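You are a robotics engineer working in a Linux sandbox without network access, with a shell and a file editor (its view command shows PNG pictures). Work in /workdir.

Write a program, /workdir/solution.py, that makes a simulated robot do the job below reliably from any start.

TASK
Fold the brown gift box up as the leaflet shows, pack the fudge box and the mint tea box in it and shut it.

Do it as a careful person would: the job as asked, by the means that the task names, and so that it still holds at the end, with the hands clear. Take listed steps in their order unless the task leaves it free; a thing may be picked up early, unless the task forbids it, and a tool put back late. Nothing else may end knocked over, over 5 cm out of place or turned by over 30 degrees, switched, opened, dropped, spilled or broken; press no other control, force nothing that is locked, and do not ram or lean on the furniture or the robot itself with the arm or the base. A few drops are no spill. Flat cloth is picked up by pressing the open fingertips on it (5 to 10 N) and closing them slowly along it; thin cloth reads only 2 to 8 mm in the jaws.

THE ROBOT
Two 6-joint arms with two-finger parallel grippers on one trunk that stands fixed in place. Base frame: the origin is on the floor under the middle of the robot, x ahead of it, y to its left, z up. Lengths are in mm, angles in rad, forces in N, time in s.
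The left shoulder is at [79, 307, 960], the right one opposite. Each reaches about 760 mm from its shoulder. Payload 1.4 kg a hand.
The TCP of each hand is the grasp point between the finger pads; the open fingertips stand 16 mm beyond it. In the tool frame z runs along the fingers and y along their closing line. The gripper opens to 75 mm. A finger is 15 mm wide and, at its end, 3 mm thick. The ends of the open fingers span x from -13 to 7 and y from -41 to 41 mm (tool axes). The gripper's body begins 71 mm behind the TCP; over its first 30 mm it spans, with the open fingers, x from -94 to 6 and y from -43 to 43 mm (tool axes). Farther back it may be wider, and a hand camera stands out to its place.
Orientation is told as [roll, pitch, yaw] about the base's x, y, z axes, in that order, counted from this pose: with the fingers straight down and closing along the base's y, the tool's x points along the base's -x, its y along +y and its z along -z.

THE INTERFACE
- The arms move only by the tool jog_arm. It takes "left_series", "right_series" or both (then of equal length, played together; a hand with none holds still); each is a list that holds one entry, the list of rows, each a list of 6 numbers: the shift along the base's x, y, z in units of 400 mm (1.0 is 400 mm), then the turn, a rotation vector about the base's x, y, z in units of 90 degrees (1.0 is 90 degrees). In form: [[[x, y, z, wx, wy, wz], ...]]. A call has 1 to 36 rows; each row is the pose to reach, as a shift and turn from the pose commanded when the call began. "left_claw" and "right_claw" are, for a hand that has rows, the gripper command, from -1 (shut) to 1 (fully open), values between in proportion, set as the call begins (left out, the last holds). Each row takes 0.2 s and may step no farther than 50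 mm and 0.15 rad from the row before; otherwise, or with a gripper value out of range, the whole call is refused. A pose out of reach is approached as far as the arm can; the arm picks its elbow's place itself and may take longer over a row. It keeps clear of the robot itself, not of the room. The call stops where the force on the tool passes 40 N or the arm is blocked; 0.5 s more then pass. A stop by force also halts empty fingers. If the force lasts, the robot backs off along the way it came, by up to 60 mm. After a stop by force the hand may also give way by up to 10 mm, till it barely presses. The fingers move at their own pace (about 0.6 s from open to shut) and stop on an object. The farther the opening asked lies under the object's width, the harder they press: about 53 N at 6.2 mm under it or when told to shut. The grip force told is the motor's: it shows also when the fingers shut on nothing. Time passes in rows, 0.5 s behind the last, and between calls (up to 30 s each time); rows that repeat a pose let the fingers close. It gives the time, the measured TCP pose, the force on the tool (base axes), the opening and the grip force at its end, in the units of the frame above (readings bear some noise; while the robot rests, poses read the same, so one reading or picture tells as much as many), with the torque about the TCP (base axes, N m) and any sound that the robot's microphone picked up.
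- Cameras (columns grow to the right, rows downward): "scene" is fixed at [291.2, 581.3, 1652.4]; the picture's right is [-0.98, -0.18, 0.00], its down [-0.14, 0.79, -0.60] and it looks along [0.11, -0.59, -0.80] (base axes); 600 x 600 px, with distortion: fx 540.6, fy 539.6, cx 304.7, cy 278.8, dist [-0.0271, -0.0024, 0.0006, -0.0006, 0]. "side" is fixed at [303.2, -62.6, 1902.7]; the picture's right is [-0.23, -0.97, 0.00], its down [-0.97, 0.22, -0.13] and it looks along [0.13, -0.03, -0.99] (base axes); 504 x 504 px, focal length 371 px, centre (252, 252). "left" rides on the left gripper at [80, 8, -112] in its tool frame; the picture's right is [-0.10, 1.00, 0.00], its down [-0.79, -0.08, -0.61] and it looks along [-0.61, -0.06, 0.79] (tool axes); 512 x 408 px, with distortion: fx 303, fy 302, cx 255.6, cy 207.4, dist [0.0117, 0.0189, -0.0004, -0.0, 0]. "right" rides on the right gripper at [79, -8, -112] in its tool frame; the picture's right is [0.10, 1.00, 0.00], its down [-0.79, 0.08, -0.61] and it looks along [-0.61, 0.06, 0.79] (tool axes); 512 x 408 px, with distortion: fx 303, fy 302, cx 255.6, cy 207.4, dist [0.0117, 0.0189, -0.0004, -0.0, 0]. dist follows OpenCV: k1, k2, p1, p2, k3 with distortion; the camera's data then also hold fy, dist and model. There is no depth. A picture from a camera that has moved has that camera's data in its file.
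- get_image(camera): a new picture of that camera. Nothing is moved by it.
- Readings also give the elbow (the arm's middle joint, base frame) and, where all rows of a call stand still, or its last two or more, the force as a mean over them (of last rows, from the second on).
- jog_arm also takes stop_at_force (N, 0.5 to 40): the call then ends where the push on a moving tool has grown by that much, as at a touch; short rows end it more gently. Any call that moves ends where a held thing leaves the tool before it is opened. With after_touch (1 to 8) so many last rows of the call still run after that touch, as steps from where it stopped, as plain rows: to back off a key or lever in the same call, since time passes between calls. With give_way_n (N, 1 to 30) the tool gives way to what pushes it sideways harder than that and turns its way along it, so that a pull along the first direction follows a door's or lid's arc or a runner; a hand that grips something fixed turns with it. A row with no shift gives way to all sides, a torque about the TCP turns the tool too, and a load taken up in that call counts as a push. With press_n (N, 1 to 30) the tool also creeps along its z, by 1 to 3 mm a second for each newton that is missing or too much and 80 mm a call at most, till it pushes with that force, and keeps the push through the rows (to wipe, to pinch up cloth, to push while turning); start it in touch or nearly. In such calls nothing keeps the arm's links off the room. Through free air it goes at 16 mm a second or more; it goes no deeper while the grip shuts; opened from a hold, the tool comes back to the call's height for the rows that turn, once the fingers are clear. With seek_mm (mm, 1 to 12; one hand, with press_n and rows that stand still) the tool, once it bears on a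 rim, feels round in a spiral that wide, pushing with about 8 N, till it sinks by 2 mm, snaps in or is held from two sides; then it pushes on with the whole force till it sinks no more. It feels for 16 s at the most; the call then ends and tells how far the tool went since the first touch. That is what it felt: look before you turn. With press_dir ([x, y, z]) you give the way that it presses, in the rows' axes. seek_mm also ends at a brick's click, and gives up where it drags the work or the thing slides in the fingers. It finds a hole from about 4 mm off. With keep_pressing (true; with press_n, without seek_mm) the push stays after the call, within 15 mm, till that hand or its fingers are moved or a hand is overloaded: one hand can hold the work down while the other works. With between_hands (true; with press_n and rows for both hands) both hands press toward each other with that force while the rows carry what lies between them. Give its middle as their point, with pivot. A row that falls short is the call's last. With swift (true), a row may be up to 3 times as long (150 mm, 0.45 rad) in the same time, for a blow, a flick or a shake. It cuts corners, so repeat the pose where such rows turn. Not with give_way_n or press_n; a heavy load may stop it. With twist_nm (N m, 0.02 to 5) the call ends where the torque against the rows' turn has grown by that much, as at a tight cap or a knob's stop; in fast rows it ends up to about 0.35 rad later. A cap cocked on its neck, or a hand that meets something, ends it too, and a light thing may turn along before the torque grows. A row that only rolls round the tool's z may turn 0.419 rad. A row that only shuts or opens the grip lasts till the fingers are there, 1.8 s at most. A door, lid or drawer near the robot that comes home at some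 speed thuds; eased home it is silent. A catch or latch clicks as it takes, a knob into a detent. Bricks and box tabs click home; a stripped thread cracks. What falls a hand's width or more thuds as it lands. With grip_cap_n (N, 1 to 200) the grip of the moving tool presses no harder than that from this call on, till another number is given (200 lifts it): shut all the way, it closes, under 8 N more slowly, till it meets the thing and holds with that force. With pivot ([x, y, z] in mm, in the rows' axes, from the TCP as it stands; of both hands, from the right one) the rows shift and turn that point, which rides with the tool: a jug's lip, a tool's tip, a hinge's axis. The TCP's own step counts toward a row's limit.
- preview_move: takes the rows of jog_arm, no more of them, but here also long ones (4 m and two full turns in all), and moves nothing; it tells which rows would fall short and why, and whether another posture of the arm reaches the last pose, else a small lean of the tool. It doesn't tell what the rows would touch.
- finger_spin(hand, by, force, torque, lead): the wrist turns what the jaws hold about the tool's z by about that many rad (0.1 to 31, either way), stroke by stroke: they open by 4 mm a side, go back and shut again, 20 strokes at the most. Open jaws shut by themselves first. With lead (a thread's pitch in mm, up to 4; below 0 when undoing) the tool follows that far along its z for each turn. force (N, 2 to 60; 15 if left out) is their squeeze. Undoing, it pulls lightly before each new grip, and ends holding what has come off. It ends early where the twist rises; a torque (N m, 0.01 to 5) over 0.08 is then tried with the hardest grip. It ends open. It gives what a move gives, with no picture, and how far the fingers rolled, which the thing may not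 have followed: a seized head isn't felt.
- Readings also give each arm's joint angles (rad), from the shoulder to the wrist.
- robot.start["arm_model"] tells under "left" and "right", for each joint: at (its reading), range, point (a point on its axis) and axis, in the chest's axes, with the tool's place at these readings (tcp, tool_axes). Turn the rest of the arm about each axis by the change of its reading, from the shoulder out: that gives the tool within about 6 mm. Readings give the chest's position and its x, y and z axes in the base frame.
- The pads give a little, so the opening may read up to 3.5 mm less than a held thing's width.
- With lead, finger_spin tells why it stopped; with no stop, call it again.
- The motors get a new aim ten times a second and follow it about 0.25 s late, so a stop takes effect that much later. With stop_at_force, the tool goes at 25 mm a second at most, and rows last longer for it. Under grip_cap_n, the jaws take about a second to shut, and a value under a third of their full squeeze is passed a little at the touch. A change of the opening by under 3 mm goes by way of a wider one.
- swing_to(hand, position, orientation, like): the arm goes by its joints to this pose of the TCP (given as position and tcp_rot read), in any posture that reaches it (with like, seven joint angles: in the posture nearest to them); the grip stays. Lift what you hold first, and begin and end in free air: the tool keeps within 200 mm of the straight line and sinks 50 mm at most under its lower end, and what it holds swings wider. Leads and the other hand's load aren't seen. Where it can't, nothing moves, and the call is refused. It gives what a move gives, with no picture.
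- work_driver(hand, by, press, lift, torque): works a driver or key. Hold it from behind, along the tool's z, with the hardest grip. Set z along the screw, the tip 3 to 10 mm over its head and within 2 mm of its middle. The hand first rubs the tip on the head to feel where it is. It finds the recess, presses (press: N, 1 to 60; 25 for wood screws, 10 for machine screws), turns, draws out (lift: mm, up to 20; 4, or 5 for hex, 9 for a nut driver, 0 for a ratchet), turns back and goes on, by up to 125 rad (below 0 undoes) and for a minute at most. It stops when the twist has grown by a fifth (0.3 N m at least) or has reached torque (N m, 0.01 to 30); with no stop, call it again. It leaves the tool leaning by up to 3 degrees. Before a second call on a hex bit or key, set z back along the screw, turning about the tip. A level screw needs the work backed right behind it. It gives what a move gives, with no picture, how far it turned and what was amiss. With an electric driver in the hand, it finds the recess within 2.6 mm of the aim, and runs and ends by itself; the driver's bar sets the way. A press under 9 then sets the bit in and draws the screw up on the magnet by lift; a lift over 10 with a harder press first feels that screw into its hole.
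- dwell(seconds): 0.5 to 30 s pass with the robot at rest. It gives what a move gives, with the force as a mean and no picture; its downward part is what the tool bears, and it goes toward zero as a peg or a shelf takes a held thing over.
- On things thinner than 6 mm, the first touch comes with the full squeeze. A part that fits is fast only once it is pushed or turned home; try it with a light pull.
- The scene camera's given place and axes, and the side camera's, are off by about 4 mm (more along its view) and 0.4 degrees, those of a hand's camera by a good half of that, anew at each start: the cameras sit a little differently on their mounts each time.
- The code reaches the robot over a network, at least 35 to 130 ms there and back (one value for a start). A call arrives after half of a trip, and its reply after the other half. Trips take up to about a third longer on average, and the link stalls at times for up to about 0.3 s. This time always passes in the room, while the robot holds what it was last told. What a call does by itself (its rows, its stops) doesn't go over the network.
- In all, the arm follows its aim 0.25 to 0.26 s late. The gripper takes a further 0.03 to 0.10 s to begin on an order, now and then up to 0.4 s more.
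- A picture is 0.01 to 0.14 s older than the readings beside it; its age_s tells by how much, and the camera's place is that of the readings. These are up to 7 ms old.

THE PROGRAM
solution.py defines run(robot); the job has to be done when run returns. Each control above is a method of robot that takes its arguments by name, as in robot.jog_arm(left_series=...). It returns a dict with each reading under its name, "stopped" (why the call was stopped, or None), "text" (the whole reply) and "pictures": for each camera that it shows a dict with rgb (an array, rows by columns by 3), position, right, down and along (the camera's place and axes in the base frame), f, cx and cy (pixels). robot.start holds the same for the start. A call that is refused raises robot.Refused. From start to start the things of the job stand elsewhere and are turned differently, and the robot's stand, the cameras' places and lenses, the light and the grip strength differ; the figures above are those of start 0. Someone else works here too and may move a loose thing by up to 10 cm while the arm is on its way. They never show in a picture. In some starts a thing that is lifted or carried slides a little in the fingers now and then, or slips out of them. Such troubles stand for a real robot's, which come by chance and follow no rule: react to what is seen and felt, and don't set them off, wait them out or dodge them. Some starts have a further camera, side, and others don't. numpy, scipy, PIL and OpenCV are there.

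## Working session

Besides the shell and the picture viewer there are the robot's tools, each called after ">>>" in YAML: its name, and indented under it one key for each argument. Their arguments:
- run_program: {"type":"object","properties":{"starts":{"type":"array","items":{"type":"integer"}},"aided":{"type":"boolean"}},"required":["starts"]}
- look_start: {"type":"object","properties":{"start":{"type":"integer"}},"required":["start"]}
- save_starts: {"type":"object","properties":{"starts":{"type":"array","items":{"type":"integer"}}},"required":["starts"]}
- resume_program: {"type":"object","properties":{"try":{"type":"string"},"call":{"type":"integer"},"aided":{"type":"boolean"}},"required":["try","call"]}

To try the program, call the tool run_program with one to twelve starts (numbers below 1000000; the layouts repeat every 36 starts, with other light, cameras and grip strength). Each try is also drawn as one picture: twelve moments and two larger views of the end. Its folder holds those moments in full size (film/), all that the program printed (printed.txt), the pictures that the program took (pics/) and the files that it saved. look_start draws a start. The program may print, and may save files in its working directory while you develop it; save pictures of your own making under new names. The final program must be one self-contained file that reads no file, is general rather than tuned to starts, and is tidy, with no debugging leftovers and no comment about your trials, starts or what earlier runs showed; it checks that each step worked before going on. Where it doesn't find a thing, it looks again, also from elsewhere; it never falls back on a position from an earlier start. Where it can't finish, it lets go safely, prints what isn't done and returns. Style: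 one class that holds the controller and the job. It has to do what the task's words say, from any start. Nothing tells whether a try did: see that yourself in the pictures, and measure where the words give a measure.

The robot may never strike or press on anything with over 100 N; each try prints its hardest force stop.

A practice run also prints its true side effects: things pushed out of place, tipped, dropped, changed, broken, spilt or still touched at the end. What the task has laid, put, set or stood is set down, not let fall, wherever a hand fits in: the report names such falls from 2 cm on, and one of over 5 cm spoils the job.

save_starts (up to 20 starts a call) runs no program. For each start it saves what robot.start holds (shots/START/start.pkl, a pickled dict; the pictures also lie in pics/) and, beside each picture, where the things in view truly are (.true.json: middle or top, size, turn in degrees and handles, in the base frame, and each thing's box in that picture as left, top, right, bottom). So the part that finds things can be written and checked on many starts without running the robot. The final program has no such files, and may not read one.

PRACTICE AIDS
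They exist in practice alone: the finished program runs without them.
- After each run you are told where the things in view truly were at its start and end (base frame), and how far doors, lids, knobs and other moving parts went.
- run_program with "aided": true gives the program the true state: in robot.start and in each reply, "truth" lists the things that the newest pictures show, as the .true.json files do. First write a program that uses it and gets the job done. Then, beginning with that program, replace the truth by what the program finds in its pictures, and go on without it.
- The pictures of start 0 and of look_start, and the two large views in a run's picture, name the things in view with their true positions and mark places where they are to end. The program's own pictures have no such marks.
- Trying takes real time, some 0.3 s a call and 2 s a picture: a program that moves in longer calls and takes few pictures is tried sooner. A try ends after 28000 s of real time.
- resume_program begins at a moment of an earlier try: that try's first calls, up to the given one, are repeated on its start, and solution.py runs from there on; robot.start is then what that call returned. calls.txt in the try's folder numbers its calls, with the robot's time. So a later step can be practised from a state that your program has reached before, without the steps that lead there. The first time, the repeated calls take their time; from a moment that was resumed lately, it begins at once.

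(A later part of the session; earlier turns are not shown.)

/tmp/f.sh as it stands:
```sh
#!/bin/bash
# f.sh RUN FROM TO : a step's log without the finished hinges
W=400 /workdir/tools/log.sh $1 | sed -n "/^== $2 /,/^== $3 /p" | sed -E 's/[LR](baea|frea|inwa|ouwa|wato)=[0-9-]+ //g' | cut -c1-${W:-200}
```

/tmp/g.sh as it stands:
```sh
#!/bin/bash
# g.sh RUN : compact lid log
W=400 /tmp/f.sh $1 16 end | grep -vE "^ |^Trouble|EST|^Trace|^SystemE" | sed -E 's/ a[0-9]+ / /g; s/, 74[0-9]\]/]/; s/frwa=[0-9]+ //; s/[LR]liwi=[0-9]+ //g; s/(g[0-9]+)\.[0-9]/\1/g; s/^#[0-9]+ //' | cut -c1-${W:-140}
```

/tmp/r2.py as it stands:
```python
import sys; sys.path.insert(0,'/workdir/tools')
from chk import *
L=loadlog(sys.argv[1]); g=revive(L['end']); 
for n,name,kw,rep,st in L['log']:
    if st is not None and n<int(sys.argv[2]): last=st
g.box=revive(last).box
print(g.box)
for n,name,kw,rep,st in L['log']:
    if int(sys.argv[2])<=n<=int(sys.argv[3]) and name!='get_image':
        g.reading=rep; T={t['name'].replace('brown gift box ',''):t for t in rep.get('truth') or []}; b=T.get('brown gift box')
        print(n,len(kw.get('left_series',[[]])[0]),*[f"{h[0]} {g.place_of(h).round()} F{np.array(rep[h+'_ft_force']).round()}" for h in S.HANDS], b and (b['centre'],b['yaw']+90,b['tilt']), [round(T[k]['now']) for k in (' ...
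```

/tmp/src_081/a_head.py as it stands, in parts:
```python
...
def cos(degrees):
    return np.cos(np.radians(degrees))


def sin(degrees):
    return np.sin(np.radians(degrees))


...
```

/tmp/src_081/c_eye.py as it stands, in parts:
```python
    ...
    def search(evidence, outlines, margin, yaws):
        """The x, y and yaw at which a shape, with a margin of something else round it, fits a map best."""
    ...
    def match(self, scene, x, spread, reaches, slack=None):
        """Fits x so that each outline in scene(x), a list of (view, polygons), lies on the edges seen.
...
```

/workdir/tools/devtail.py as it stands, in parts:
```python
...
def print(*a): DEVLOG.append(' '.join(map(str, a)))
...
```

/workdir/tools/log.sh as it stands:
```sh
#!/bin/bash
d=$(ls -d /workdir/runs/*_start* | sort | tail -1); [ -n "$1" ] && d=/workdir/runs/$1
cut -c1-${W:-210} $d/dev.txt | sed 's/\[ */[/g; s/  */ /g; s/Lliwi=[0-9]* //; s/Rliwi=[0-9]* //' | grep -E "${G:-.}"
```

```bash
cd /workdir; for s in 16 24 2 7 13; do echo "--- $s"; W=175 /tmp/g.sh 081_start$s | head -28; done
```

```text
--- 16
== 16 call 463 t=735 bawa=87 box[404, 6]-1/0
lid held R[72 34 235] e[0 -1 0] F[-4 2 4] g2 | bawa=87 li=2 box[404, 6]-1/0
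flap softened 74 R[31 36 203] e[0 1 5] F[-1 1 6] g2 | bawa=87 tufl=83 box[402, 5]0/0
flap bent R[3 35 203] e[-1 0 5] F[1 0 4] g2 | bawa=88 li=12 tufl=70 box[402, 5]0/0
flap a R[6 36 191] e[2 5 -2] F[0 3 4] g10 | bawa=88 li=9 tufl=87 box[402, 5]0/0
flap b R[2 35 171] e[2 4 1] F[-1 1 6] g36 | bawa=88 li=10 tufl=99 box[402, 5]0/0
flap 4.5 R[5 36 161] e[4 5 -1] F[-1 2 6] g36 | bawa=88 li=10 tufl=113 box[402, 5]0/0
upright R[23 36 169] e[3 4 1] F[-1 1 2] g36 | bawa=88 tufl=112 box[402, 5]0/0
astride L[54 20 178] e[-3 -3 1] F[-4 1 -1] g63 R[22 35 168] e[3 4 1] F[-2 1 2] g36 | bawa=88 tufl=113 box[402, 5]0/0
handed L[53 16 176] e[0 -2 3] F[0 1 1] g51 R[22 35 163] e[2 4 -5] F[-1 2 3] g36 | bawa=88 tufl=120 box[402, 5]0/0
handed L[47 17 173] e[-2 -1 0] F[4 -1 2] g42 R[20 34 159] e[0 3 -9] F[0 0 1] g36 | bawa=88 tufl=123 box[402, 5]0/0
handed L[47 17 173] e[-2 -1 0] F[3 -2 4] g42 R[20 33 163] e[1 2 -4] F[1 -1 -1] g36 | bawa=88 tufl=123 box[402, 5]0/0
box held L[50 22 171] e[1 3 -3] F[2 0 3] g42 R[-32 75 75] e[11 -2 14] F[-2 5 12] g0 | bawa=88 li=9 tufl=119 box[419, 21]-8/0
12 (2.5) L[21 24 162] e[-5 6 -4] F[3 1 4] g42 R[-32 75 75] e[11 -2 14] F[-2 5 12] g0 | bawa=91 li=22 tufl=112 box[419, 21]-8/0
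22 (2.0) L[2 26 148] e[-9 8 -8] F[2 2 4] g43 R[-32 75 75] e[11 -2 14] F[-2 4 11] g0 | bawa=91 li=36 tufl=107 box[419, 21]-8/0
32 (2.3) L[-11 27 133] e[-7 10 -12] F[3 1 2] g43 R[-32 75 75] e[11 -2 14] F[-2 4 12] g0 | bawa=91 li=48 tufl=104 box[419, 21]-8/0
44 (1.1) L[-32 27 112] e[-13 10 -16] F[1 -1 2] g42 R[-57 134 117] e[1 1 3] F[1 -1 0] g0 | bawa=91 li=61 tufl=97 box[412, 19]-9/0
FAIL lower_lid<shut_lid L[18 188 242] e[-2 -2 2] F[3 0 1] g75 R[-58 134 116] e[0 1 2] F[1 -1 -1] g0 | bawa=91 li=23 tufl=58 box[440, 41]-12/0
box held L[-44 75 69] e[-1 -1 5] F[-2 -1 10] g0 | bawa=91 li=23 tufl=58 box[440, 40]-12/0
lid held L[-44 74 68] e[-1 -1 4] F[0 0 11] g0 R[-30 34 194] e[1 -1 6] F[1 -3 0] g1 | bawa=91 li=25 tufl=54 box[440, 40]-12/0
lid raised L[-44 74 68] e[-1 -1 4] F[-1 0 12] g0 R[130 33 210] e[-1 -2 3] F[-1 1 1] g1 | bawa=84 li=-28 tufl=50 box[440, 40]-12/0
lid free L[-44 74 68] e[-1 -1 4] F[-2 0 11] g0 R[-3 100 253] e[2 0 7] F[1 -1 1] g75 | bawa=84 li=4 tufl=58 box[440, 40]-12/0
held L[-66 46 33] e[-1 1 -1] F[1 2 8] g1 R[-21 311 190] e[-1 -1 0] F[-2 0 1] g75 | bawa=84 li=4 tufl=58 box[403, 9]0/0
lid held R[37 35 221] e[-1 0 5] F[3 -1 3] g1 | bawa=84 li=6 tufl=55 box[403, 8]1/0
flap softened 74 R[32 35 203] e[1 0 5] F[-1 0 5] g2 | bawa=84 li=4 tufl=83 box[403, 8]1/0
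flap bent R[4 35 203] e[1 0 5] F[2 0 4] g2 | bawa=84 li=16 tufl=70 box[402, 8]1/0
flap a R[20 33 199] e[1 2 0] F[0 0 -2] g10 | bawa=84 li=8 tufl=82 box[402, 8]1/0
flap b R[9 32 172] e[-1 1 -2] F[0 0 2] g36 | bawa=84 li=8 tufl=100 box[402, 8]1/0
--- 24
== 16 call 498 t=774 bawa=86 box[395, 3]-2/0
lid held R[73 35 231] e[1 0 -4] F[1 1 0] g2 | bawa=86 box[394, 3]-2/0
flap softened 72 R[32 35 204] e[0 0 4] F[-1 2 4] g2 | bawa=86 li=2 tufl=81 box[392, 1]0/0
flap bent R[5 35 203] e[1 0 4] F[1 0 4] g2 | bawa=88 li=12 tufl=68 box[392, 2]-1/0
flap a R[8 36 199] e[4 5 4] F[-1 1 3] g10 | bawa=88 li=9 tufl=74 box[392, 2]-1/0
flap b R[3 36 173] e[4 5 3] F[-1 1 6] g36 | bawa=88 li=9 tufl=96 box[392, 2]-1/0
flap 4.5 R[6 35 166] e[5 4 3] F[-2 2 5] g36 | bawa=88 li=10 tufl=110 box[392, 2]-1/0
flap 5.0 R[5 34 166] e[4 3 4] F[-1 1 5] g36 | bawa=88 li=10 tufl=111 box[392, 2]-1/0
flap 5.5 R[2 34 155] e[1 3 -8] F[0 0 3] g36 | bawa=88 li=4 tufl=122 box[392, 2]-1/0
upright R[12 42 132] e[-7 11 -36] F[-1 0 -2] g36 | bawa=88 tufl=61 box[392, 2]-1/0
FAIL bend_flap<shut_lid L[-31 345 188] e[0 0 -2] F[1 -1 0] g44 R[12 42 132] e[-7 11 -36] F[-1 0 -2] g36 | bawa=88 tufl=61 box[392, 2]-1/0
lid held R[34 35 217] e[1 0 3] F[-2 4 6] g2 | bawa=88 li=2 tufl=57 box[395, 2]-1/0
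flap softened 72 R[33 35 204] e[1 0 4] F[1 1 5] g2 | bawa=88 tufl=82 box[394, 2]0/0
flap bent R[6 35 204] e[2 0 5] F[2 -1 4] g2 | bawa=89 li=11 tufl=68 box[394, 2]0/0
flap a R[20 33 202] e[0 2 2] F[-1 1 -1] g10 | bawa=89 li=2 tufl=77 box[394, 2]0/0
flap b R[11 32 178] e[1 1 4] F[0 1 2] g36 | bawa=89 li=4 tufl=92 box[394, 2]0/0
flap 4.5 R[10 32 171] e[2 1 5] F[0 0 4] g36 | bawa=89 li=5 tufl=103 box[394, 2]0/0
flap 5.0 R[10 32 170] e[2 1 4] F[0 1 2] g36 | bawa=89 li=5 tufl=106 box[394, 2]0/0
flap 5.5 R[10 31 170] e[1 0 4] F[0 0 3] g36 | bawa=89 li=5 tufl=106 box[394, 2]0/0
flap 6.0 R[9 31 169] e[1 0 3] F[0 1 2] g36 | bawa=89 li=6 tufl=107 box[394, 2]0/0
flap 6.5 R[10 32 169] e[2 2 3] F[0 0 4] g36 | bawa=89 li=6 tufl=107 box[394, 2]0/0
flap 7.0 R[9 31 166] e[1 0 1] F[0 1 4] g36 | bawa=89 li=6 tufl=112 box[394, 2]0/0
upright R[21 32 167] e[3 1 0] F[-1 0 2] g36 | bawa=89 tufl=114 box[394, 2]0/0
astride L[54 20 177] e[-3 -3 0] F[-4 2 -1] g63 R[21 32 168] e[3 1 0] F[-2 0 2] g36 | bawa=89 tufl=113 box[394, 2]0/0
handed L[51 16 175] e[-3 -2 2] F[1 0 1] g51 R[18 33 163] e[-1 1 -4] F[0 -1 1] g36 | bawa=89 tufl=119 box[394, 2]0/0
handed L[47 17 174] e[-2 -1 1] F[2 1 0] g42 R[17 33 160] e[-1 2 -8] F[-2 0 -1] g36 | bawa=89 tufl=121 box[394, 2]0/0
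handed L[45 16 174] e[-3 -2 0] F[2 0 3] g42 R[17 33 162] e[-1 1 -6] F[0 -1 -1] g36 | bawa=89 tufl=121 box[394, 2]0/0
box held L[51 22 169] e[3 4 -4] F[2 0 3] g42 R[-42 72 74] e[1 -4 13] F[-4 6 16] g0 | bawa=89 li=11 tufl=118 box[415, 19]-9/0
--- 2
== 16 call 482 t=789 bawa=90 box[404, 3]-1/0
lid held R[69 33 232] e[-3 -2 -3] F[-4 -1 0] g2 | bawa=90 li=-2 box[406, 3]-1/0
flap softened 74 R[29 34 200] e[-3 -1 2] F[-2 2 6] g2 | bawa=90 tufl=80 box[404, 2]0/2
flap bent R[2 34 198] e[-2 -1 1] F[1 0 3] g2 | bawa=90 li=11 tufl=68 box[404, 2]0/0
flap a R[6 34 195] e[2 3 1] F[-1 1 3] g10 | bawa=90 li=9 tufl=72 box[404, 2]0/0
flap b R[3 34 176] e[3 3 6] F[0 1 6] g36 | bawa=90 li=8 tufl=84 box[404, 2]0/0
flap 4.5 R[6 35 167] e[5 4 5] F[-1 2 6] g36 | bawa=90 li=8 tufl=99 box[404, 2]0/0
flap 5.0 R[5 34 165] e[4 3 3] F[0 1 4] g36 | bawa=90 li=8 tufl=105 box[404, 2]0/0
upright R[21 34 171] e[1 3 3] F[-2 1 3] g36 | bawa=90 tufl=104 box[404, 2]0/0
astride L[53 19 182] e[-4 -4 6] F[-4 1 1] g63 R[21 34 169] e[1 3 1] F[-2 1 3] g36 | bawa=90 tufl=108 box[405, 2]0/0
handed L[48 16 178] e[-5 -2 5] F[2 0 2] g51 R[19 34 165] e[0 3 -3] F[-2 1 3] g36 | bawa=90 tufl=116 box[405, 2]0/0
handed L[45 16 175] e[-4 -2 1] F[4 1 2] g42 R[19 36 158] e[-1 5 -10] F[-1 2 4] g36 | bawa=90 tufl=122 box[405, 2]0/0
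handed L[45 17 174] e[-4 -1 0] F[0 -1 3] g42 R[19 33 165] e[-1 2 -3] F[0 1 0] g36 | bawa=90 tufl=122 box[405, 2]0/0
box held L[45 18 173] e[-4 0 0] F[0 -1 2] g42 R[-45 76 63] e[-2 -1 3] F[-1 0 9] g0 | bawa=90 tufl=122 box[406, 2]0/0
12 (2.3) L[17 17 164] e[-10 -1 -3] F[4 -1 4] g43 R[-45 76 63] e[-2 -1 3] F[0 1 8] g0 | bawa=91 li=14 tufl=120 box[406, 2]0/0
22 (2.3) L[4 17 156] e[-6 -1 0] F[3 -1 4] g43 R[-45 76 63] e[-2 -1 3] F[-1 0 8] g0 | bawa=91 li=22 tufl=119 box[406, 2]0/0
32 (2.9) L[-8 16 146] e[-4 -1 2] F[2 1 5] g43 R[-45 76 63] e[-2 -1 3] F[-1 0 8] g0 | bawa=91 li=31 tufl=119 box[406, 2]0/0
44 (2.6) L[-28 19 124] e[-10 1 -5] F[1 -1 4] g43 R[-55 134 118] e[3 1 4] F[0 1 0] g0 | bawa=91 li=49 tufl=115 box[405, 3]0/0
54 (2.2) L[-39 18 104] e[-11 1 -9] F[-2 1 5] g43 R[-55 134 118] e[3 1 4] F[0 0 -2] g0 | bawa=91 li=61 tufl=114 box[405, 3]0/0
62 (0.8) L[-44 20 85] e[-10 3 -14] F[0 0 3] g42 R[-55 134 118] e[3 0 4] F[1 -2 -2] g0 | bawa=91 li=73 tufl=110 box[405, 4]-1/0
FAIL lower_lid<shut_lid L[16 187 243] e[-4 -3 3] F[1 0 1] g74 R[-54 134 118] e[3 0 4] F[1 0 -2] g0 | bawa=91 li=29 tufl=58 box[431, 27]-14/0
box held L[-44 76 69] e[-1 0 5] F[-1 -1 11] g0 | bawa=91 li=29 tufl=58 box[432, 27]-14/0
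lid held L[-44 75 68] e[-1 -1 4] F[-1 0 11] g0 R[-42 36 186] e[2 1 8] F[-2 4 6] g1 | bawa=87 li=36 tufl=39 box[431, 27]-14/0
lid raised L[-43 75 68] e[0 -1 4] F[-1 0 11] g0 R[154 34 198] e[3 0 -1] F[-1 1 1] g1 | bawa=85 li=-41 tufl=50 box[431, 27]-14/0
lid free L[-43 75 68] e[0 -1 4] F[-2 -1 11] g0 R[3 101 260] e[3 0 9] F[0 -2 0] g75 | bawa=85 tufl=58 box[431, 27]-14/0
held L[-67 46 34] e[-2 1 -1] F[0 0 11] g2 R[-21 324 189] e[-1 1 -1] F[1 0 -1] g75 | bawa=85 tufl=58 box[400, 6]-1/0
lid held R[44 36 218] e[1 1 0] F[2 -2 2] g2 | bawa=85 tufl=55 box[400, 5]-1/0
flap softened 76 R[32 35 198] e[0 0 1] F[1 0 4] g1 | bawa=85 li=2 tufl=85 box[399, 4]0/0
--- 7
== 16 call 483 t=788 bawa=87 box[402, 0]-1/0
lid held R[71 34 234] e[-1 -1 -1] F[-3 1 3] g2 | bawa=87 box[401, 1]-2/0
flap softened 74 R[30 34 202] e[-1 -1 4] F[-1 0 6] g2 | bawa=87 li=2 tufl=82 box[400, 0]-1/0
flap bent R[3 35 200] e[0 0 3] F[1 0 4] g2 | bawa=88 li=12 tufl=69 box[400, 0]-1/0
flap a R[6 34 197] e[2 3 3] F[-1 2 3] g10 | bawa=88 li=10 tufl=76 box[400, 0]-1/0
flap b R[3 35 172] e[3 4 2] F[0 1 6] g36 | bawa=88 li=9 tufl=96 box[400, 0]-1/0
flap 4.5 R[6 35 162] e[4 4 0] F[-1 2 6] g36 | bawa=88 li=9 tufl=110 box[400, 0]-1/0
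upright R[24 35 170] e[4 4 2] F[-2 1 2] g36 | bawa=88 tufl=108 box[400, 0]-1/0
astride L[54 21 180] e[-3 -2 4] F[-5 2 0] g63 R[22 34 166] e[2 3 -2] F[-1 0 2] g36 | bawa=88 li=2 tufl=113 box[401, -2]0/0
handed L[52 16 180] e[-1 -2 7] F[1 0 2] g51 R[21 35 161] e[1 3 -7] F[0 1 3] g36 | bawa=88 tufl=118 box[401, -2]0/0
handed L[46 17 175] e[-2 -1 1] F[4 0 3] g42 R[20 35 158] e[1 4 -9] F[0 0 2] g36 | bawa=88 tufl=122 box[401, -2]0/0
handed L[43 16 174] e[-5 -2 0] F[0 -1 3] g42 R[19 33 160] e[0 2 -8] F[0 0 -2] g36 | bawa=88 li=2 tufl=123 box[401, -2]0/0
box held L[45 17 172] e[-4 -1 -1] F[1 0 2] g43 R[-43 73 68] e[0 -4 7] F[-1 1 8] g0 | bawa=88 li=4 tufl=123 box[406, 3]-2/0
12 (1.9) L[21 18 165] e[-6 0 -2] F[5 0 4] g43 R[-43 73 68] e[0 -4 7] F[-3 1 10] g0 | bawa=91 li=13 tufl=122 box[406, 3]-2/0
22 (2.6) L[9 18 158] e[-1 0 1] F[2 0 4] g43 R[-43 72 68] e[0 -4 7] F[-2 1 10] g0 | bawa=91 li=21 tufl=122 box[406, 3]-2/0
32 (2.9) L[-4 18 147] e[0 0 3] F[2 0 4] g43 R[-44 72 68] e[0 -4 7] F[-2 1 9] g0 | bawa=91 li=31 tufl=122 box[406, 3]-2/0
44 (2.8) L[-22 18 124] e[-3 1 -4] F[0 -1 4] g43 R[-54 137 113] e[4 4 -1] F[0 -2 -1] g0 | bawa=91 li=47 tufl=122 box[404, 3]-3/0
54 (2.8) L[-32 18 108] e[-4 1 -5] F[1 -1 2] g43 R[-54 137 113] e[4 4 -1] F[0 0 -1] g0 | bawa=91 li=57 tufl=122 box[403, 4]-3/0
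62 (2.4) L[-40 19 90] e[-7 2 -9] F[0 -1 2] g43 R[-53 137 114] e[5 4 0] F[0 -1 -2] g0 | bawa=91 li=69 tufl=118 box[402, 4]-3/0
71 (0.1) L[-39 16 85] e[-1 -1 2] F[-2 1 6] g42 R[-55 136 114] e[3 2 0] F[0 1 -1] g0 | bawa=91 li=71 tufl=117 box[408, 2]-2/0
taken L[-38 17 85] e[-1 -1 2] F[-2 0 5] g42 R[-18 49 103] e[10 -2 5] F[2 0 6] g0 | bawa=91 li=71 tufl=117 box[409, 2]-2/0
let go L[-79 65 125] e[2 0 5] F[1 0 -1] g74 R[-19 51 100] e[9 0 2] F[1 1 3] g0 | bawa=91 li=72 tufl=101 box[407, 4]-4/0
shut L[-81 67 122] e[0 1 2] F[0 -2 -2] g74 R[-33 56 72] e[2 5 1] F[-1 2 13] g0 | bawa=91 li=91 tufl=89 box[399, -1]-6/0
SHOWS lid 0.95 true 90.9
== end call 533 t=871 bawa=91 li=91 tufl=89 box[399, 0]-6/0
--- 13
== 16 call 475 t=761 bawa=89 box[393, 9]-2/0
lid held R[70 34 235] e[-2 -1 1] F[-1 -1 3] g1 | bawa=89 box[392, 10]-2/0
flap softened 72 R[31 33 204] e[-1 -2 4] F[-1 1 3] g2 | bawa=89 tufl=81 box[391, 9]-2/3
flap bent R[2 34 203] e[-2 -1 4] F[1 -1 3] g2 | bawa=89 li=10 tufl=68 box[390, 9]-1/0
flap a R[6 34 195] e[2 3 0] F[-2 3 5] g10 | bawa=89 li=8 tufl=80 box[390, 9]-1/0
flap b R[2 35 166] e[3 4 -5] F[0 1 4] g36 | bawa=89 li=9 tufl=103 box[390, 9]-1/0
flap 4.5 R[4 35 159] e[3 4 -4] F[-2 1 5] g36 | bawa=89 li=10 tufl=116 box[390, 9]-1/0
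upright R[22 35 168] e[2 4 0] F[-1 0 1] g36 | bawa=89 tufl=112 box[390, 9]-1/0
astride L[54 20 178] e[-3 -3 1] F[-4 2 0] g64 R[21 35 167] e[2 3 -1] F[-1 1 2] g36 | bawa=89 tufl=113 box[390, 9]-1/0
handed L[52 16 175] e[-1 -2 2] F[0 0 0] g52 R[20 35 161] e[1 4 -7] F[-1 0 4] g36 | bawa=89 tufl=120 box[390, 9]-1/0
handed L[48 17 173] e[-1 -1 0] F[3 -1 1] g43 R[20 35 159] e[1 4 -9] F[0 0 1] g36 | bawa=89 tufl=121 box[393, 8]0/0
handed L[46 17 172] e[-3 -1 -2] F[2 0 3] g43 R[19 33 163] e[0 2 -5] F[0 1 -1] g36 | bawa=89 tufl=122 box[393, 8]0/0
box held L[46 17 172] e[-3 -1 -1] F[2 -1 3] g43 R[-42 75 65] e[1 -2 4] F[-1 1 8] g0 | bawa=89 li=2 tufl=122 box[393, 9]0/0
12 (2.0) L[18 16 163] e[-9 -2 -3] F[3 -1 3] g43 R[-42 75 65] e[1 -2 4] F[0 0 9] g0 | bawa=91 li=14 tufl=119 box[393, 9]0/0
22 (2.2) L[5 16 156] e[-5 -2 -1] F[2 0 5] g43 R[-42 75 65] e[1 -2 4] F[-1 1 8] g0 | bawa=91 li=22 tufl=119 box[393, 9]0/0
32 (2.6) L[-8 16 145] e[-4 -2 0] F[1 -1 5] g43 R[-42 75 65] e[1 -2 4] F[-1 1 8] g0 | bawa=91 li=32 tufl=118 box[393, 9]0/0
44 (2.9) L[-27 16 123] e[-8 -1 -5] F[1 -1 3] g43 R[-56 136 117] e[1 3 3] F[1 -1 0] g0 | bawa=91 li=49 tufl=116 box[393, 9]0/0
54 (2.1) L[-36 18 107] e[-8 1 -6] F[0 -1 3] g43 R[-56 137 117] e[2 3 3] F[2 -1 0] g0 | bawa=91 li=60 tufl=114 box[392, 11]-1/0
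62 (1.1) L[-44 20 87] e[-10 3 -12] F[0 -1 3] g43 R[-56 137 117] e[2 3 3] F[1 -1 -1] g0 | bawa=91 li=73 tufl=110 box[391, 13]-1/0
71 (0.1) L[-38 13 90] e[0 -4 7] F[-3 1 9] g42 R[-57 136 110] e[1 2 -4] F[-2 0 0] g0 | bawa=91 li=70 tufl=105 box[406, 7]0/0
taken L[-37 14 90] e[1 -4 7] F[-2 0 8] g42 R[-27 52 97] e[2 1 -1] F[0 0 4] g0 | bawa=91 li=76 tufl=105 box[406, 7]0/0
let go L[-83 65 118] e[-1 0 -2] F[1 -2 -1] g74 R[-27 52 96] e[2 2 -2] F[2 0 2] g0 | bawa=91 li=77 tufl=98 box[405, 8]0/0
shut L[-85 67 115] e[-3 1 -5] F[0 -2 -1] g74 R[-38 57 70] e[-4 7 0] F[-1 3 14] g0 | bawa=91 li=91 tufl=89 box[401, 4]-2/0
SHOWS lid 0.98 true 90.9
== end call 524 t=842 bawa=91 li=91 tufl=89 box[401, 4]-2/0
```

```bash
cd /workdir; W=200 /tmp/f.sh 081_start16 16 end | grep -n "^#" | sed -n 1,20p | cut -c1-60; python3 /tmp/r2.py 081_start16 488 497; ls runs/081_start16/ runs/081_start16/film; cat runs/081_start16/calls.txt | sed -n 488,497p | cut -c1-200
```

```text
3:#468 EST 0.77 [400.3 -1.6 -1.2] d[-0.3 -0.6 0. ] | bawa=87
4:#472 lid held R[72 34 235] e[0 -1 0] a0 F[-4 2 4] g2.1 | b
5:#473 flap softened 74 R[31 36 203] e[0 1 5] a1 F[-1 1 6] g
6:#474 flap bent R[3 35 203] e[-1 0 5] a1 F[1 0 4] g2.1 | ba
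7:#475 flap a R[6 36 191] e[2 5 -2] a1 F[0 3 4] g10.4 | bawa
8:#476 flap b R[2 35 171] e[2 4 1] a1 F[-1 1 6] g36.6 | bawa
9:#477 flap 4.5 R[5 36 161] e[4 5 -1] a2 F[-1 2 6] g36.5 | b
10:#478 upright R[23 36 169] e[3 4 1] a2 F[-1 1 2] g36.5 | b
11:#480 astride L[54 20 178] e[-3 -3 1] a1 F[-4 1 -1] g63.7 
12:#481 handed L[53 16 176] e[0 -2 3] a1 F[0 1 1] g51.4 R[22
13:#482 handed L[47 17 173] e[-2 -1 0] a1 F[4 -1 2] g42.6 R[
14:#483 handed L[47 17 173] e[-2 -1 0] a1 F[3 -2 4] g42.6 R[
15:#486 box held L[50 22 171] e[1 3 -3] a1 F[2 0 3] g42.9 R[
16:#487 12 (2.5) L[21 24 162] e[-5 6 -4] a2 F[3 1 4] g42.8 R
17:#488 22 (2.0) L[2 26 148] e[-9 8 -8] a3 F[2 2 4] g43.2 R[
18:#489 32 (2.3) L[-11 27 133] e[-7 10 -12] a3 F[3 1 2] g43.
19:#492 44 (1.1) L[-32 27 112] e[-13 10 -16] a5 F[1 -1 2] g4
20:#493 FAIL lower_lid<shut_lid L[18 188 242] e[-2 -2 2] a0 
22:#507 EST 0.63 [436.6 33.4 -12.6] d[36.3 35. -11.4] li=30 
23:#512 EST 0.78 [436.4 33.8 -12.6] d[-0.2 0.3 0. ] li=28 tu
[400.6  -1.   -1.3]
488 4 l [ -1.  24. 147.] F[2. 2. 4.] r [-32.  76.  75.] F[-2. -4. 11.] ([419.0, 21.0, 741.0], -8.0, 0) [36, 107, 88, 91]
489 4 l [-14.  26. 132.] F[3. 1. 2.] r [-32.  76.  75.] F[-2. -4. 12.] ([419.0, 21.0, 741.0], -8.0, 0) [48, 104, 89, 91]
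490 3 l [-14.  26. 132.] F[2. 1. 4.] r [-41.  76.  80.] F[-0. -0. -2.] ([419.0, 21.0, 741.0], -8.0, 0) [48, 104, 89, 91]
491 4 l [-15.  26. 131.] F[2. 0. 4.] r [-47. 134. 122.] F[ 1. -0.  0.] ([419.0, 21.0, 741.0], -8.0, 0) [48, 104, 88, 91]
492 4 l [-34.  26. 111.] F[ 1. -1.  2.] r [-56. 135. 119.] F[ 1.  1. -0.] ([412.0, 19.0, 741.0], -9.0, 0) [61, 97, 88, 91]
493 27 l [ 18. 187. 242.] F[ 3. -0.  1.] r [-56. 135. 118.] F[ 1.  1. -1.] ([440.0, 41.0, 741.0], -12.0, 0) [23, 58, 88, 91]
494 1 l [ 19. 189. 238.] F[0. 1. 1.] r [-56. 135. 118.] F[2. 0. 0.] ([440.0, 41.0, 741.0], -12.0, 0) [23, 58, 88, 91]
495 2 l [ 19. 189. 237.] F[-1. -0. -2.] r [-56. 135. 118.] F[ 1.  0. -1.] ([440.0, 41.0, 741.0], -12.0, 0) [23, 58, 88, 91]
496 4 l [ -4. 244. 295.] F[-0.  0. -2.] r [-56. 135. 118.] F[ 0. -0. -0.] ([440.0, 41.0, 741.0], -12.0, 0) [23, 58, 88, 91]
497 8 l [-29. 335. 188.] F[ 1. -0.  1.] r [-56. 136. 119.] F[2. 0. 0.] ([440.0, 41.0, 741.0], -12.0, 0) [23, 58, 88, 91]
runs/081_start16/:
calls.txt
dev.txt
film
film.png
log.pkl
pics
printed.txt
solution.py

runs/081_start16/film:
00_0s.png
01_112s.png
02_295s.png
03_437s.png
04_643s.png
05_735s.png
06_852s.png
07_980s.png
08_1041s.png
09_1114s.png
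10_1158s.png
11_1218s.png
488 774.5 s jog_arm
489 775.9 s jog_arm
490 777.1 s jog_arm
491 778.5 s jog_arm
492 779.9 s jog_arm
493 786.0 s jog_arm
494 786.8 s jog_arm
495 787.8 s jog_arm
496 789.2 s jog_arm
497 791.4 s jog_arm
```

```bash
cd /workdir; for s in "16 483 486" "24 0 0" "2 0 0"; do set -- $s; n=$(W=200 /tmp/f.sh 081_start$1 16 end | grep "box held" | head -1 | sed -E 's/^#([0-9]+).*/\1/'); echo start $1 $n;  python3 /tmp/r2.py 081_start$1 $((n-3)) $n; done; for s in 7 10 13 27; do n=$(W=200 /tmp/f.sh 081_start$s 16 end | grep "box held" | tail -1 | sed -E 's/^#([0-9]+).*/\1/'); echo start $s $n;  python3 /tmp/r2.py 081_start$s $((n-3)) $n; done
```

```text
start 16 486
[400.6  -1.   -1.3]
483 2 l [ 45.  15. 173.] F[ 3. -2.  4.] r [ 20.  32. 167.] F[ 1.  1. -1.] ([402.0, 5.0, 741.0], 0.0, 0) [0, 123, 88, 88]
484 9 l [ 45.  15. 173.] F[ 2. -0.  2.] r [-22. 106. 196.] F[-0.  1. -2.] ([402.0, 5.0, 741.0], 0.0, 0) [1, 123, 88, 88]
485 9 l [ 47.  19. 170.] F[ 2. -0.  2.] r [-42.  77.  76.] F[-1. -2.  4.] ([417.0, 18.0, 741.0], -8.0, 0) [9, 119, 88, 88]
486 5 l [ 48.  19. 170.] F[ 2. -0.  3.] r [-32.  76.  75.] F[-2. -5. 12.] ([419.0, 21.0, 741.0], -8.0, 0) [9, 119, 88, 88]
start 24 559
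[398.5  -2.7  -0.4]
556 2 l [ 44.  15. 173.] F[2. 0. 3.] r [ 19.  32. 165.] F[ 0.  1. -1.] ([394.0, 2.0, 741.0], 0.0, 0) [1, 121, 86, 89]
557 9 l [ 44.  15. 172.] F[ 1. -0.  3.] r [-22. 104. 196.] F[-1.  1. -3.] ([394.0, 2.0, 741.0], 0.0, 0) [1, 121, 86, 89]
558 9 l [ 48.  19. 170.] F[3. 1. 3.] r [-46.  78.  76.] F[-4. -6.  9.] ([409.0, 15.0, 741.0], -7.0, 0) [9, 119, 86, 89]
559 5 l [ 50.  21. 169.] F[2. 0. 3.] r [-42.  72.  74.] F[-4. -6. 16.] ([415.0, 19.0, 741.0], -9.0, 0) [11, 118, 86, 89]
start 2 506
[405.7  -1.1  -0.8]
503 2 l [ 43.  15. 174.] F[ 0. -1.  3.] r [ 19.  32. 169.] F[-0. -1.  0.] ([405.0, 2.0, 741.0], 0.0, 0) [1, 122, 90, 90]
504 9 l [ 44.  15. 173.] F[-1.  0.  3.] r [-23. 106. 193.] F[-0.  1. -1.] ([405.0, 2.0, 741.0], 0.0, 0) [1, 122, 90, 90]
505 9 l [ 43.  15. 173.] F[ 0. -1.  2.] r [-51.  77.  68.] F[-1.  0.  0.] ([406.0, 2.0, 741.0], 0.0, 0) [1, 122, 90, 90]
506 5 l [ 44.  15. 173.] F[-0. -0.  2.] r [-45.  76.  63.] F[-1. -0.  9.] ([406.0, 2.0, 741.0], 0.0, 0) [1, 122, 90, 90]
start 7 506
[403.7  -2.   -1.5]
503 2 l [ 42.  15. 173.] F[ 0. -1.  3.] r [ 19.  32. 160.] F[ 0. -0. -2.] ([401.0, -2.0, 741.0], 0.0, 0) [2, 123, 87, 88]
504 9 l [ 43.  15. 173.] F[-0.  0.  3.] r [-22. 105. 192.] F[-0.  1. -1.] ([401.0, -2.0, 741.0], 0.0, 0) [2, 123, 87, 88]
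505 9 l [ 43.  15. 172.] F[ 1. -0.  2.] r [-48.  75.  69.] F[-2. -0.  4.] ([406.0, 3.0, 741.0], -2.0, 0) [4, 123, 87, 88]
506 5 l [ 43.  16. 172.] F[ 1. -0.  2.] r [-45.  74.  66.] F[-1. -1.  8.] ([406.0, 3.0, 741.0], -2.0, 0) [4, 123, 87, 88]
start 10 613
[401.4  -5.6   1.2]
610 2 l [ 45.  19. 170.] F[ 3. -2.  4.] r [ 16.  31. 165.] F[-1. -1.  1.] ([399.0, -7.0, 741.0], 2.0, 0) [0, 124, 90, 88]
611 9 l [ 45.  19. 170.] F[ 0. -0.  2.] r [-24. 105. 192.] F[-0.  1. -1.] ([399.0, -7.0, 741.0], 2.0, 0) [1, 124, 90, 88]
612 9 l [ 45.  19. 170.] F[-0. -1.  1.] r [-51.  75.  68.] F[-0. -1.  2.] ([399.0, -7.0, 741.0], 2.0, 0) [1, 124, 90, 88]
613 5 l [ 45.  20. 170.] F[ 1. -1.  2.] r [-47.  73.  65.] F[-2. -1.  9.] ([399.0, -7.0, 741.0], 2.0, 0) [1, 123, 90, 88]
start 13 498
[399.4  -2.4  -2.5]
495 2 l [ 46.  18. 171.] F[2. 0. 3.] r [ 19.  33. 163.] F[ 0. -1. -1.] ([393.0, 8.0, 741.0], 0.0, 0) [1, 122, 88, 89]
496 9 l [ 46.  18. 171.] F[ 3. -1.  3.] r [-26. 106. 191.] F[-0.  1. -2.] ([393.0, 8.0, 741.0], 0.0, 0) [1, 122, 88, 89]
497 8 l [ 46.  17. 171.] F[ 2. -1.  2.] r [-48.  80.  66.] F[-1. -1.  1.] ([393.0, 9.0, 741.0], 0.0, 0) [2, 122, 88, 89]
498 5 l [ 46.  17. 171.] F[ 2. -1.  3.] r [-44.  76.  63.] F[-1. -1.  8.] ([393.0, 9.0, 741.0], 0.0, 0) [2, 122, 88, 89]
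start 27 527
[399.4  -0.6  -1.6]
524 2 l [ 45.  16. 171.] F[ 1. -1.  1.] r [ 19.  33. 168.] F[-0. -0.  0.] ([397.0, -2.0, 741.0], 0.0, 0) [0, 122, 90, 88]
525 9 l [ 45.  16. 171.] F[ 1. -1.  3.] r [-22. 105. 195.] F[-0.  1. -1.] ([397.0, -2.0, 741.0], 0.0, 0) [1, 121, 90, 88]
526 9 l [ 45.  16. 171.] F[-0. -0.  2.] r [-48.  78.  66.] F[0. 0. 0.] ([398.0, -2.0, 741.0], -1.0, 0) [1, 121, 90, 88]
527 5 l [ 45.  16. 171.] F[1. 0. 2.] r [-44.  76.  63.] F[-1.  0.  8.] ([398.0, -2.0, 741.0], -1.0, 0) [1, 121, 90, 88]
```

```bash
cd /workdir; cat > /tmp/s1.py <<'E'
import re,glob,numpy as np
for f in sorted(glob.glob('/workdir/runs/0[6-9]*/dev.txt')):
    out=[]
    for l in open(f):
        m=re.match(r'#\d+ (\d\d) \(([\d.]+)\) L\[([^\]]*)\] e\[([^\]]*)\].*\|(.*)',l)
        if m:
            a=float(m[1]); e=np.array(m[4].split(),float); r=-np.sin(np.radians(a))*e[0]+np.cos(np.radians(a))*e[2]; t=-np.cos(np.radians(a))*e[0]-np.sin(np.radians(a))*e[2]
            li=re.search(r' li=(-?\d+)',m[5]); fl=re.search(r'tufl=(-?\d+)',m[5])
            out.append(f"{a:.0f}:r{r:.0f},t{t:.0f},{li and li[1]}/{fl and fl[1]}"+(f',sq{m[2]}' if float(m[2])>6 else ''))
        elif 'FAIL lower' in l: out.append('FAIL\n          ')
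        elif 'SHOWS lid' in l: out.append(l.split('SHOWS lid')[1].strip()[-4:]+' ')
    if out: print(f.split('/')[-2][:11],' '.join(out))
E
python3 /tmp/s1.py | cut -c1-200 | tail -75
```

```text
063_start14 90.9 
069_start14 90.9 
070_start14 90.9 
071_start2 90.9 
071_start4 90.9 
071_start6 90.9 
071_start7 90.9 
071_start8 90.9 
072_start14 11:r-2,t1,2/133 24:r-7,t7,2/139 38:r-4,t3,11/133,sq22.6
073_start14 22:r-7,t7,15/136 37:r-6,t-1,12/137 52:r-1,t-5,28/137 62:r-2,t-9,41/136 71:r-3,t-12,51/135
074_start14 20:r-1,t12,9/134 32:r-4,t-2,9/138 44:r-1,t-1,19/137 54:r1,t-5,30/137 62:r-1,t-9,41/136 71:r-3,t-12,52/136 21.8 
075_start14 12:r-3,t11,12/125 22:r0,t6,20/125 32:r2,t-1,26/127 44:r1,t1,40/127 54:r2,t2,52/127 62:r2,t9,67/122 71:r2,t2,72/122 90.9 
076_start1 12:r-6,t12,12/125 22:r-1,t7,20/125 32:r-0,t1,27/126 44:r3,t7,43/124 54:r3,t7,56/122 62:r4,t10,67/120 71:r1,t0,71/120 90.9 
076_start12 12:r-1,t-6,None/122,sq53.9 FAIL
          
076_start23 12:r-1,t11,12/121 22:r2,t7,20/122 32:r4,t1,28/124 44:r3,t7,45/122 54:r3,t7,56/122 62:r3,t11,69/119 71:r2,t-3,71/119 90.9 
076_start3 12:r-1,t11,13/119 22:r2,t9,21/119 32:r4,t6,30/120 44:r3,t11,46/118 54:r4,t12,58/117 62:r5,t15,70/115 71:r2,t-3,71/113 90.9 
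076_start9 12:r-1,t11,15/118 22:r2,t8,23/117 32:r3,t4,32/117 44:r3,t9,48/114 54:r3,t11,60/113 62:r3,t15,72/108 71:r3,t-4,70/105 90.9 
077_start14 12:r-0,t9,11/122 FAIL
           12:r-2,t8,13/121 22:r1,t4,22/121 32:r2,t1,30/121 44:r1,t6,47/119 54:r2,t6,58/118 FAIL
          
078_start14 12:r-5,t9,10/130 22:r-3,t6,17/130 32:r-0,t1,26/130 44:r-0,t1,39/130 54:r2,t1,50/130 FAIL
           12:r-2,t13,21/116 22:r-1,t10,29/115 32:r-1,t-1,32/120 44:r-1,t9,51/115 54:r-0,t9,61/115 62:r1,t13,71/112 71:r-0,t-5,70/112 90.9 
079_start0 12:r-1,t11,15/116 22:r2,t8,23/116 32:r4,t6,33/115 44:r3,t14,52/110 54:r4,t14,62/109 62:r3,t15,72/105 71:r0,t-7,70/106 90.9 
079_start12 12:r-0,t9,12/121 22:r2,t3,19/121 32:r4,t-1,28/122 44:r3,t4,43/120 54:r4,t3,55/119 62:r3,t11,69/114 71:r0,t-3,71/114 90.9 
079_start18 12:r-2,t9,17/117 22:r-1,t6,26/116 32:r0,t6,37/114 44:r-1,t11,52/111 54:r0,t11,62/110 62:r2,t13,71/107 71:r0,t-6,70/106 90.9 
079_start19 12:r2,t11,14/116 22:r4,t6,22/116 32:r4,t6,33/117 44:r3,t11,49/118 54:r3,t10,60/118 62:r4,t14,72/114 71:r3,t-3,71/111 90.9 
079_start23 12:r-10,t12,41/30 22:r-8,t15,52/30 FAIL
          
079_start28 12:r-11,t11,29/28 22:r-4,t1,29/28 32:r-2,t-16,29/28 FAIL
          
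079_start32 12:r-2,t9,16/119 22:r-0,t4,24/119 32:r0,t2,33/118 44:r-0,t10,50/115 54:r1,t11,60/114 62:r1,t14,72/110 71:r-1,t-4,70/110 90.9 
079_start5 12:r-3,t10,13/121 22:r0,t6,22/121 32:r2,t3,30/121 44:r2,t6,46/120 54:r3,t8,58/119 62:r3,t11,69/116 71:r3,t-3,70/113 90.9 
080_start14 12:r-1,t9,12/122 22:r1,t5,20/122 32:r3,t1,29/122 44:r2,t4,44/121 54:r3,t3,55/121 62:r3,t11,69/116 71:r0,t-4,71/115 90.9 
081_start10 12:r-0,t8,13/120 22:r1,t4,21/119 32:r2,t2,31/118 44:r2,t9,49/115 54:r2,t9,59/114 62:r4,t14,72/110 71:r2,t-6,70/108 90.9 
081_start13 12:r-1,t9,14/119 22:r1,t5,22/119 32:r2,t3,32/118 44:r2,t9,49/116 54:r3,t10,60/114 62:r3,t15,73/110 71:r2,t-7,70/105 90.9 
081_start16 12:r-3,t6,22/112 22:r-4,t11,36/107 32:r-6,t12,48/104 44:r-2,t20,61/97 FAIL
           12:r-3,t17,29/106 FAIL
           12:r-8,t14,36/99 FAIL
           12:r-9,t15,34/99 FAIL
           12:r-10,t14,35/100 FAIL
          
081_start2 12:r-1,t10,14/120 22:r2,t6,22/119 32:r4,t2,31/119 44:r3,t11,49/115 54:r4,t14,61/114 62:r2,t17,73/110 FAIL
           12:r-3,t18,30/111 FAIL
           12:r-6,t18,31/105 FAIL
           12:r-8,t19,36/93 FAIL
           12:r-7,t19,36/94 FAIL
          
081_start24 12:r-7,t6,28/109 22:r-9,t10,40/102 32:r-7,t16,52/86 FAIL
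           12:r-7,t13,33/106 22:r-7,t14,41/104 FAIL
           12:r-8,t14,32/101 FAIL
           12:r-10,t9,32/105 22:r-6,t14,43/90 FAIL
          
081_start27 12:r-2,t11,13/120 22:r1,t6,21/120 32:r3,t1,29/122 44:r3,t9,47/119 54:r2,t9,58/119 62:r4,t14,71/115 71:r1,t-5,70/114 90.9 
081_start7 12:r-1,t6,13/122 22:r1,t1,21/122 32:r3,t-2,31/122 44:r-1,t5,47/122 54:r0,t6,57/122 62:r2,t11,69/118 71:r2,t-2,71/117 90.9 
```

```bash
cd /workdir; W=175 /tmp/g.sh 081_start2 | sed -n 27,75p
```

```text
lid held R[44 36 218] e[1 1 0] F[2 -2 2] g2 | bawa=85 tufl=55 box[400, 5]-1/0
flap softened 76 R[32 35 198] e[0 0 1] F[1 0 4] g1 | bawa=85 li=2 tufl=85 box[399, 4]0/0
flap bent R[5 36 197] e[1 1 1] F[1 0 2] g1 | bawa=85 li=15 tufl=72 box[399, 4]0/0
flap a R[21 35 195] e[3 5 -2] F[0 0 -1] g10 | bawa=85 li=6 tufl=82 box[399, 4]0/0
flap b R[11 34 170] e[1 3 -4] F[0 0 3] g36 | bawa=85 li=5 tufl=99 box[399, 4]0/0
flap 4.5 R[9 34 161] e[1 3 -4] F[0 1 3] g36 | bawa=85 li=8 tufl=111 box[399, 4]0/0
upright R[22 35 166] e[3 4 -1] F[-1 -1 1] g36 | bawa=85 tufl=109 box[399, 4]0/0
astride L[52 20 179] e[-4 -3 3] F[-4 1 0] g64 R[22 34 166] e[3 3 -1] F[-1 1 1] g36 | bawa=85 tufl=110 box[399, 4]0/0
handed L[50 16 177] e[-3 -2 5] F[1 -1 2] g52 R[21 34 163] e[1 3 -4] F[0 0 0] g36 | bawa=85 li=2 tufl=115 box[399, 4]0/0
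handed L[45 16 175] e[-3 -2 1] F[3 -1 2] g42 R[19 34 159] e[0 3 -9] F[0 0 2] g36 | bawa=85 li=4 tufl=119 box[399, 4]0/0
handed L[45 16 175] e[-3 -2 1] F[-2 0 3] g42 R[20 33 165] e[1 1 -2] F[1 0 -1] g36 | bawa=85 li=4 tufl=119 box[399, 4]0/0
box held L[46 18 173] e[-2 0 -1] F[-2 0 1] g42 R[-43 74 66] e[0 -3 5] F[0 0 8] g0 | bawa=85 li=7 tufl=120 box[403, 8]-2/0
12 (2.1) L[10 18 159] e[-17 1 -7] F[3 -1 3] g42 R[-43 73 66] e[0 -3 6] F[0 0 8] g0 | bawa=85 li=30 tufl=111 box[403, 8]-2/0
FAIL lower_lid<shut_lid L[17 188 241] e[-3 -2 1] F[2 1 1] g74 R[-42 73 67] e[1 -3 6] F[0 0 9] g0 | bawa=85 tufl=72 box[403, 8]-2/0
lid held R[37 34 211] e[0 -1 2] F[2 -2 2] g2 | bawa=85 li=2 tufl=69 box[397, 0]-3/0
flap softened 76 R[30 36 198] e[-1 1 1] F[1 1 4] g2 | bawa=85 li=3 tufl=84 box[397, 0]-3/0
flap bent R[1 34 197] e[-2 -1 0] F[0 1 4] g2 | bawa=85 li=16 tufl=69 box[396, -1]-2/0
flap a R[19 33 195] e[1 2 -2] F[0 0 0] g10 | bawa=85 li=7 tufl=80 box[396, -1]-2/0
flap b R[14 32 177] e[1 1 1] F[0 1 3] g36 | bawa=85 li=6 tufl=90 box[396, -1]-2/0
flap 4.5 R[14 32 168] e[2 1 2] F[-1 1 2] g36 | bawa=85 li=7 tufl=101 box[396, -1]-2/0
upright R[21 32 172] e[3 1 5] F[-2 1 2] g36 | bawa=85 li=3 tufl=99 box[396, -1]-2/0
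astride L[52 18 183] e[-5 -4 6] F[-5 1 0] g64 R[21 32 168] e[2 1 1] F[-1 0 1] g36 | bawa=85 li=4 tufl=105 box[396, -1]-2/0
handed L[50 15 180] e[-4 -3 7] F[1 0 2] g52 R[20 32 166] e[1 1 -1] F[1 0 1] g36 | bawa=85 li=4 tufl=110 box[396, -1]-2/0
handed L[43 15 176] e[-5 -3 3] F[4 0 3] g43 R[19 33 162] e[0 2 -5] F[0 0 0] g36 | bawa=85 li=6 tufl=116 box[396, -1]-2/0
handed L[43 15 175] e[-5 -3 1] F[0 -1 2] g43 R[18 31 165] e[0 0 -2] F[0 0 1] g36 | bawa=85 li=6 tufl=117 box[396, -1]-2/0
box held L[46 19 172] e[-3 1 -2] F[2 -1 3] g43 R[-39 71 71] e[4 -6 11] F[-1 -1 8] g0 | bawa=85 li=15 tufl=113 box[411, 10]-9/0
12 (2.4) L[11 22 157] e[-16 4 -10] F[2 0 2] g43 R[-39 71 71] e[4 -6 11] F[-1 0 9] g0 | bawa=90 li=31 tufl=105 box[411, 10]-9/0
FAIL lower_lid<shut_lid L[17 188 243] e[-3 -2 3] F[2 -1 1] g75 R[-40 71 71] e[3 -6 10] F[-1 0 9] g0 | bawa=90 li=2 tufl=72 box[411, 10]-9/0
held L[-64 45 36] e[1 0 1] F[2 -1 10] g2 R[-21 354 187] e[-1 0 -3] F[1 1 -1] g75 | bawa=90 li=2 tufl=79 box[402, 2]-1/0
lid held R[19 36 207] e[2 1 3] F[0 0 3] g2 | bawa=90 li=3 tufl=70 box[404, 3]-1/0
flap softened 76 R[33 35 198] e[1 0 1] F[0 0 3] g1 | bawa=90 li=-5 tufl=88 box[404, 3]-1/0
flap bent R[3 35 198] e[-1 0 2] F[1 0 3] g1 | bawa=90 li=9 tufl=73 box[403, 2]0/0
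flap a R[19 34 198] e[0 3 0] F[-2 0 -1] g10 | bawa=90 li=2 tufl=77 box[405, 4]-1/0
flap b R[15 32 178] e[1 1 3] F[0 1 3] g36 | bawa=90 li=3 tufl=87 box[405, 4]-1/0
flap 4.5 R[13 32 168] e[1 1 2] F[0 0 3] g36 | bawa=90 li=3 tufl=100 box[405, 4]-1/0
upright R[21 32 172] e[2 1 5] F[-2 0 3] g36 | bawa=90 tufl=99 box[405, 4]-1/0
astride L[50 18 183] e[-6 -5 7] F[-4 2 1] g64 R[20 32 170] e[1 1 3] F[0 1 1] g36 | bawa=90 tufl=104 box[405, 3]-1/0
handed L[47 15 178] e[-6 -3 5] F[-1 1 2] g52 R[20 32 164] e[1 1 -3] F[1 0 2] g36 | bawa=90 li=2 tufl=112 box[405, 3]-1/0
handed L[43 15 177] e[-5 -3 4] F[3 -1 2] g43 R[19 32 163] e[0 1 -4] F[0 0 1] g36 | bawa=90 li=2 tufl=115 box[405, 3]-1/0
handed L[42 15 176] e[-6 -3 2] F[2 -1 2] g43 R[20 31 167] e[1 0 0] F[0 0 1] g36 | bawa=90 li=3 tufl=115 box[405, 3]-1/0
box held L[45 20 172] e[-4 2 -1] F[2 0 3] g43 R[-37 69 74] e[6 -8 13] F[-1 0 8] g0 | bawa=90 li=14 tufl=110 box[423, 16]-9/0
12 (0.8) L[10 24 155] e[-17 6 -12] F[1 0 0] g43 R[-37 69 73] e[6 -8 13] F[-2 1 9] g0 | bawa=91 li=36 tufl=93 box[423, 16]-9/0
FAIL lower_lid<shut_lid L[17 188 242] e[-3 -2 2] F[3 0 1] g74 R[-37 69 73] e[6 -8 13] F[-1 1 9] g0 | bawa=91 li=5 tufl=72 box[423, 16]-9/0
box held L[-47 73 69] e[-4 -3 5] F[0 0 11] g0 | bawa=91 li=4 tufl=72 box[406, -4]-10/0
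lid held L[-47 73 69] e[-4 -3 5] F[-1 0 12] g0 R[10 36 202] e[2 1 2] F[1 -2 -2] g1 | bawa=91 li=4 tufl=71 box[406, -4]-10/0
lid raised L[-46 73 69] e[-3 -2 5] F[0 0 10] g0 R[76 35 211] e[1 0 -2] F[-1 2 3] g1 | bawa=91 li=-23 tufl=72 box[406, -4]-10/0
lid free L[-46 73 69] e[-3 -2 5] F[0 0 10] g0 R[-14 100 232] e[4 -1 9] F[0 -1 0] g74 | bawa=91 li=-2 tufl=70 box[407, -4]-10/0
held L[-65 44 35] e[0 -1 0] F[2 0 11] g2 R[-20 353 188] e[0 1 -2] F[2 0 0] g74 | bawa=91 tufl=74 box[400, -2]-2/0
lid held R[26 35 210] e[1 0 2] F[0 -2 2] g1 | bawa=91 tufl=65 box[403, -2]-1/0
```

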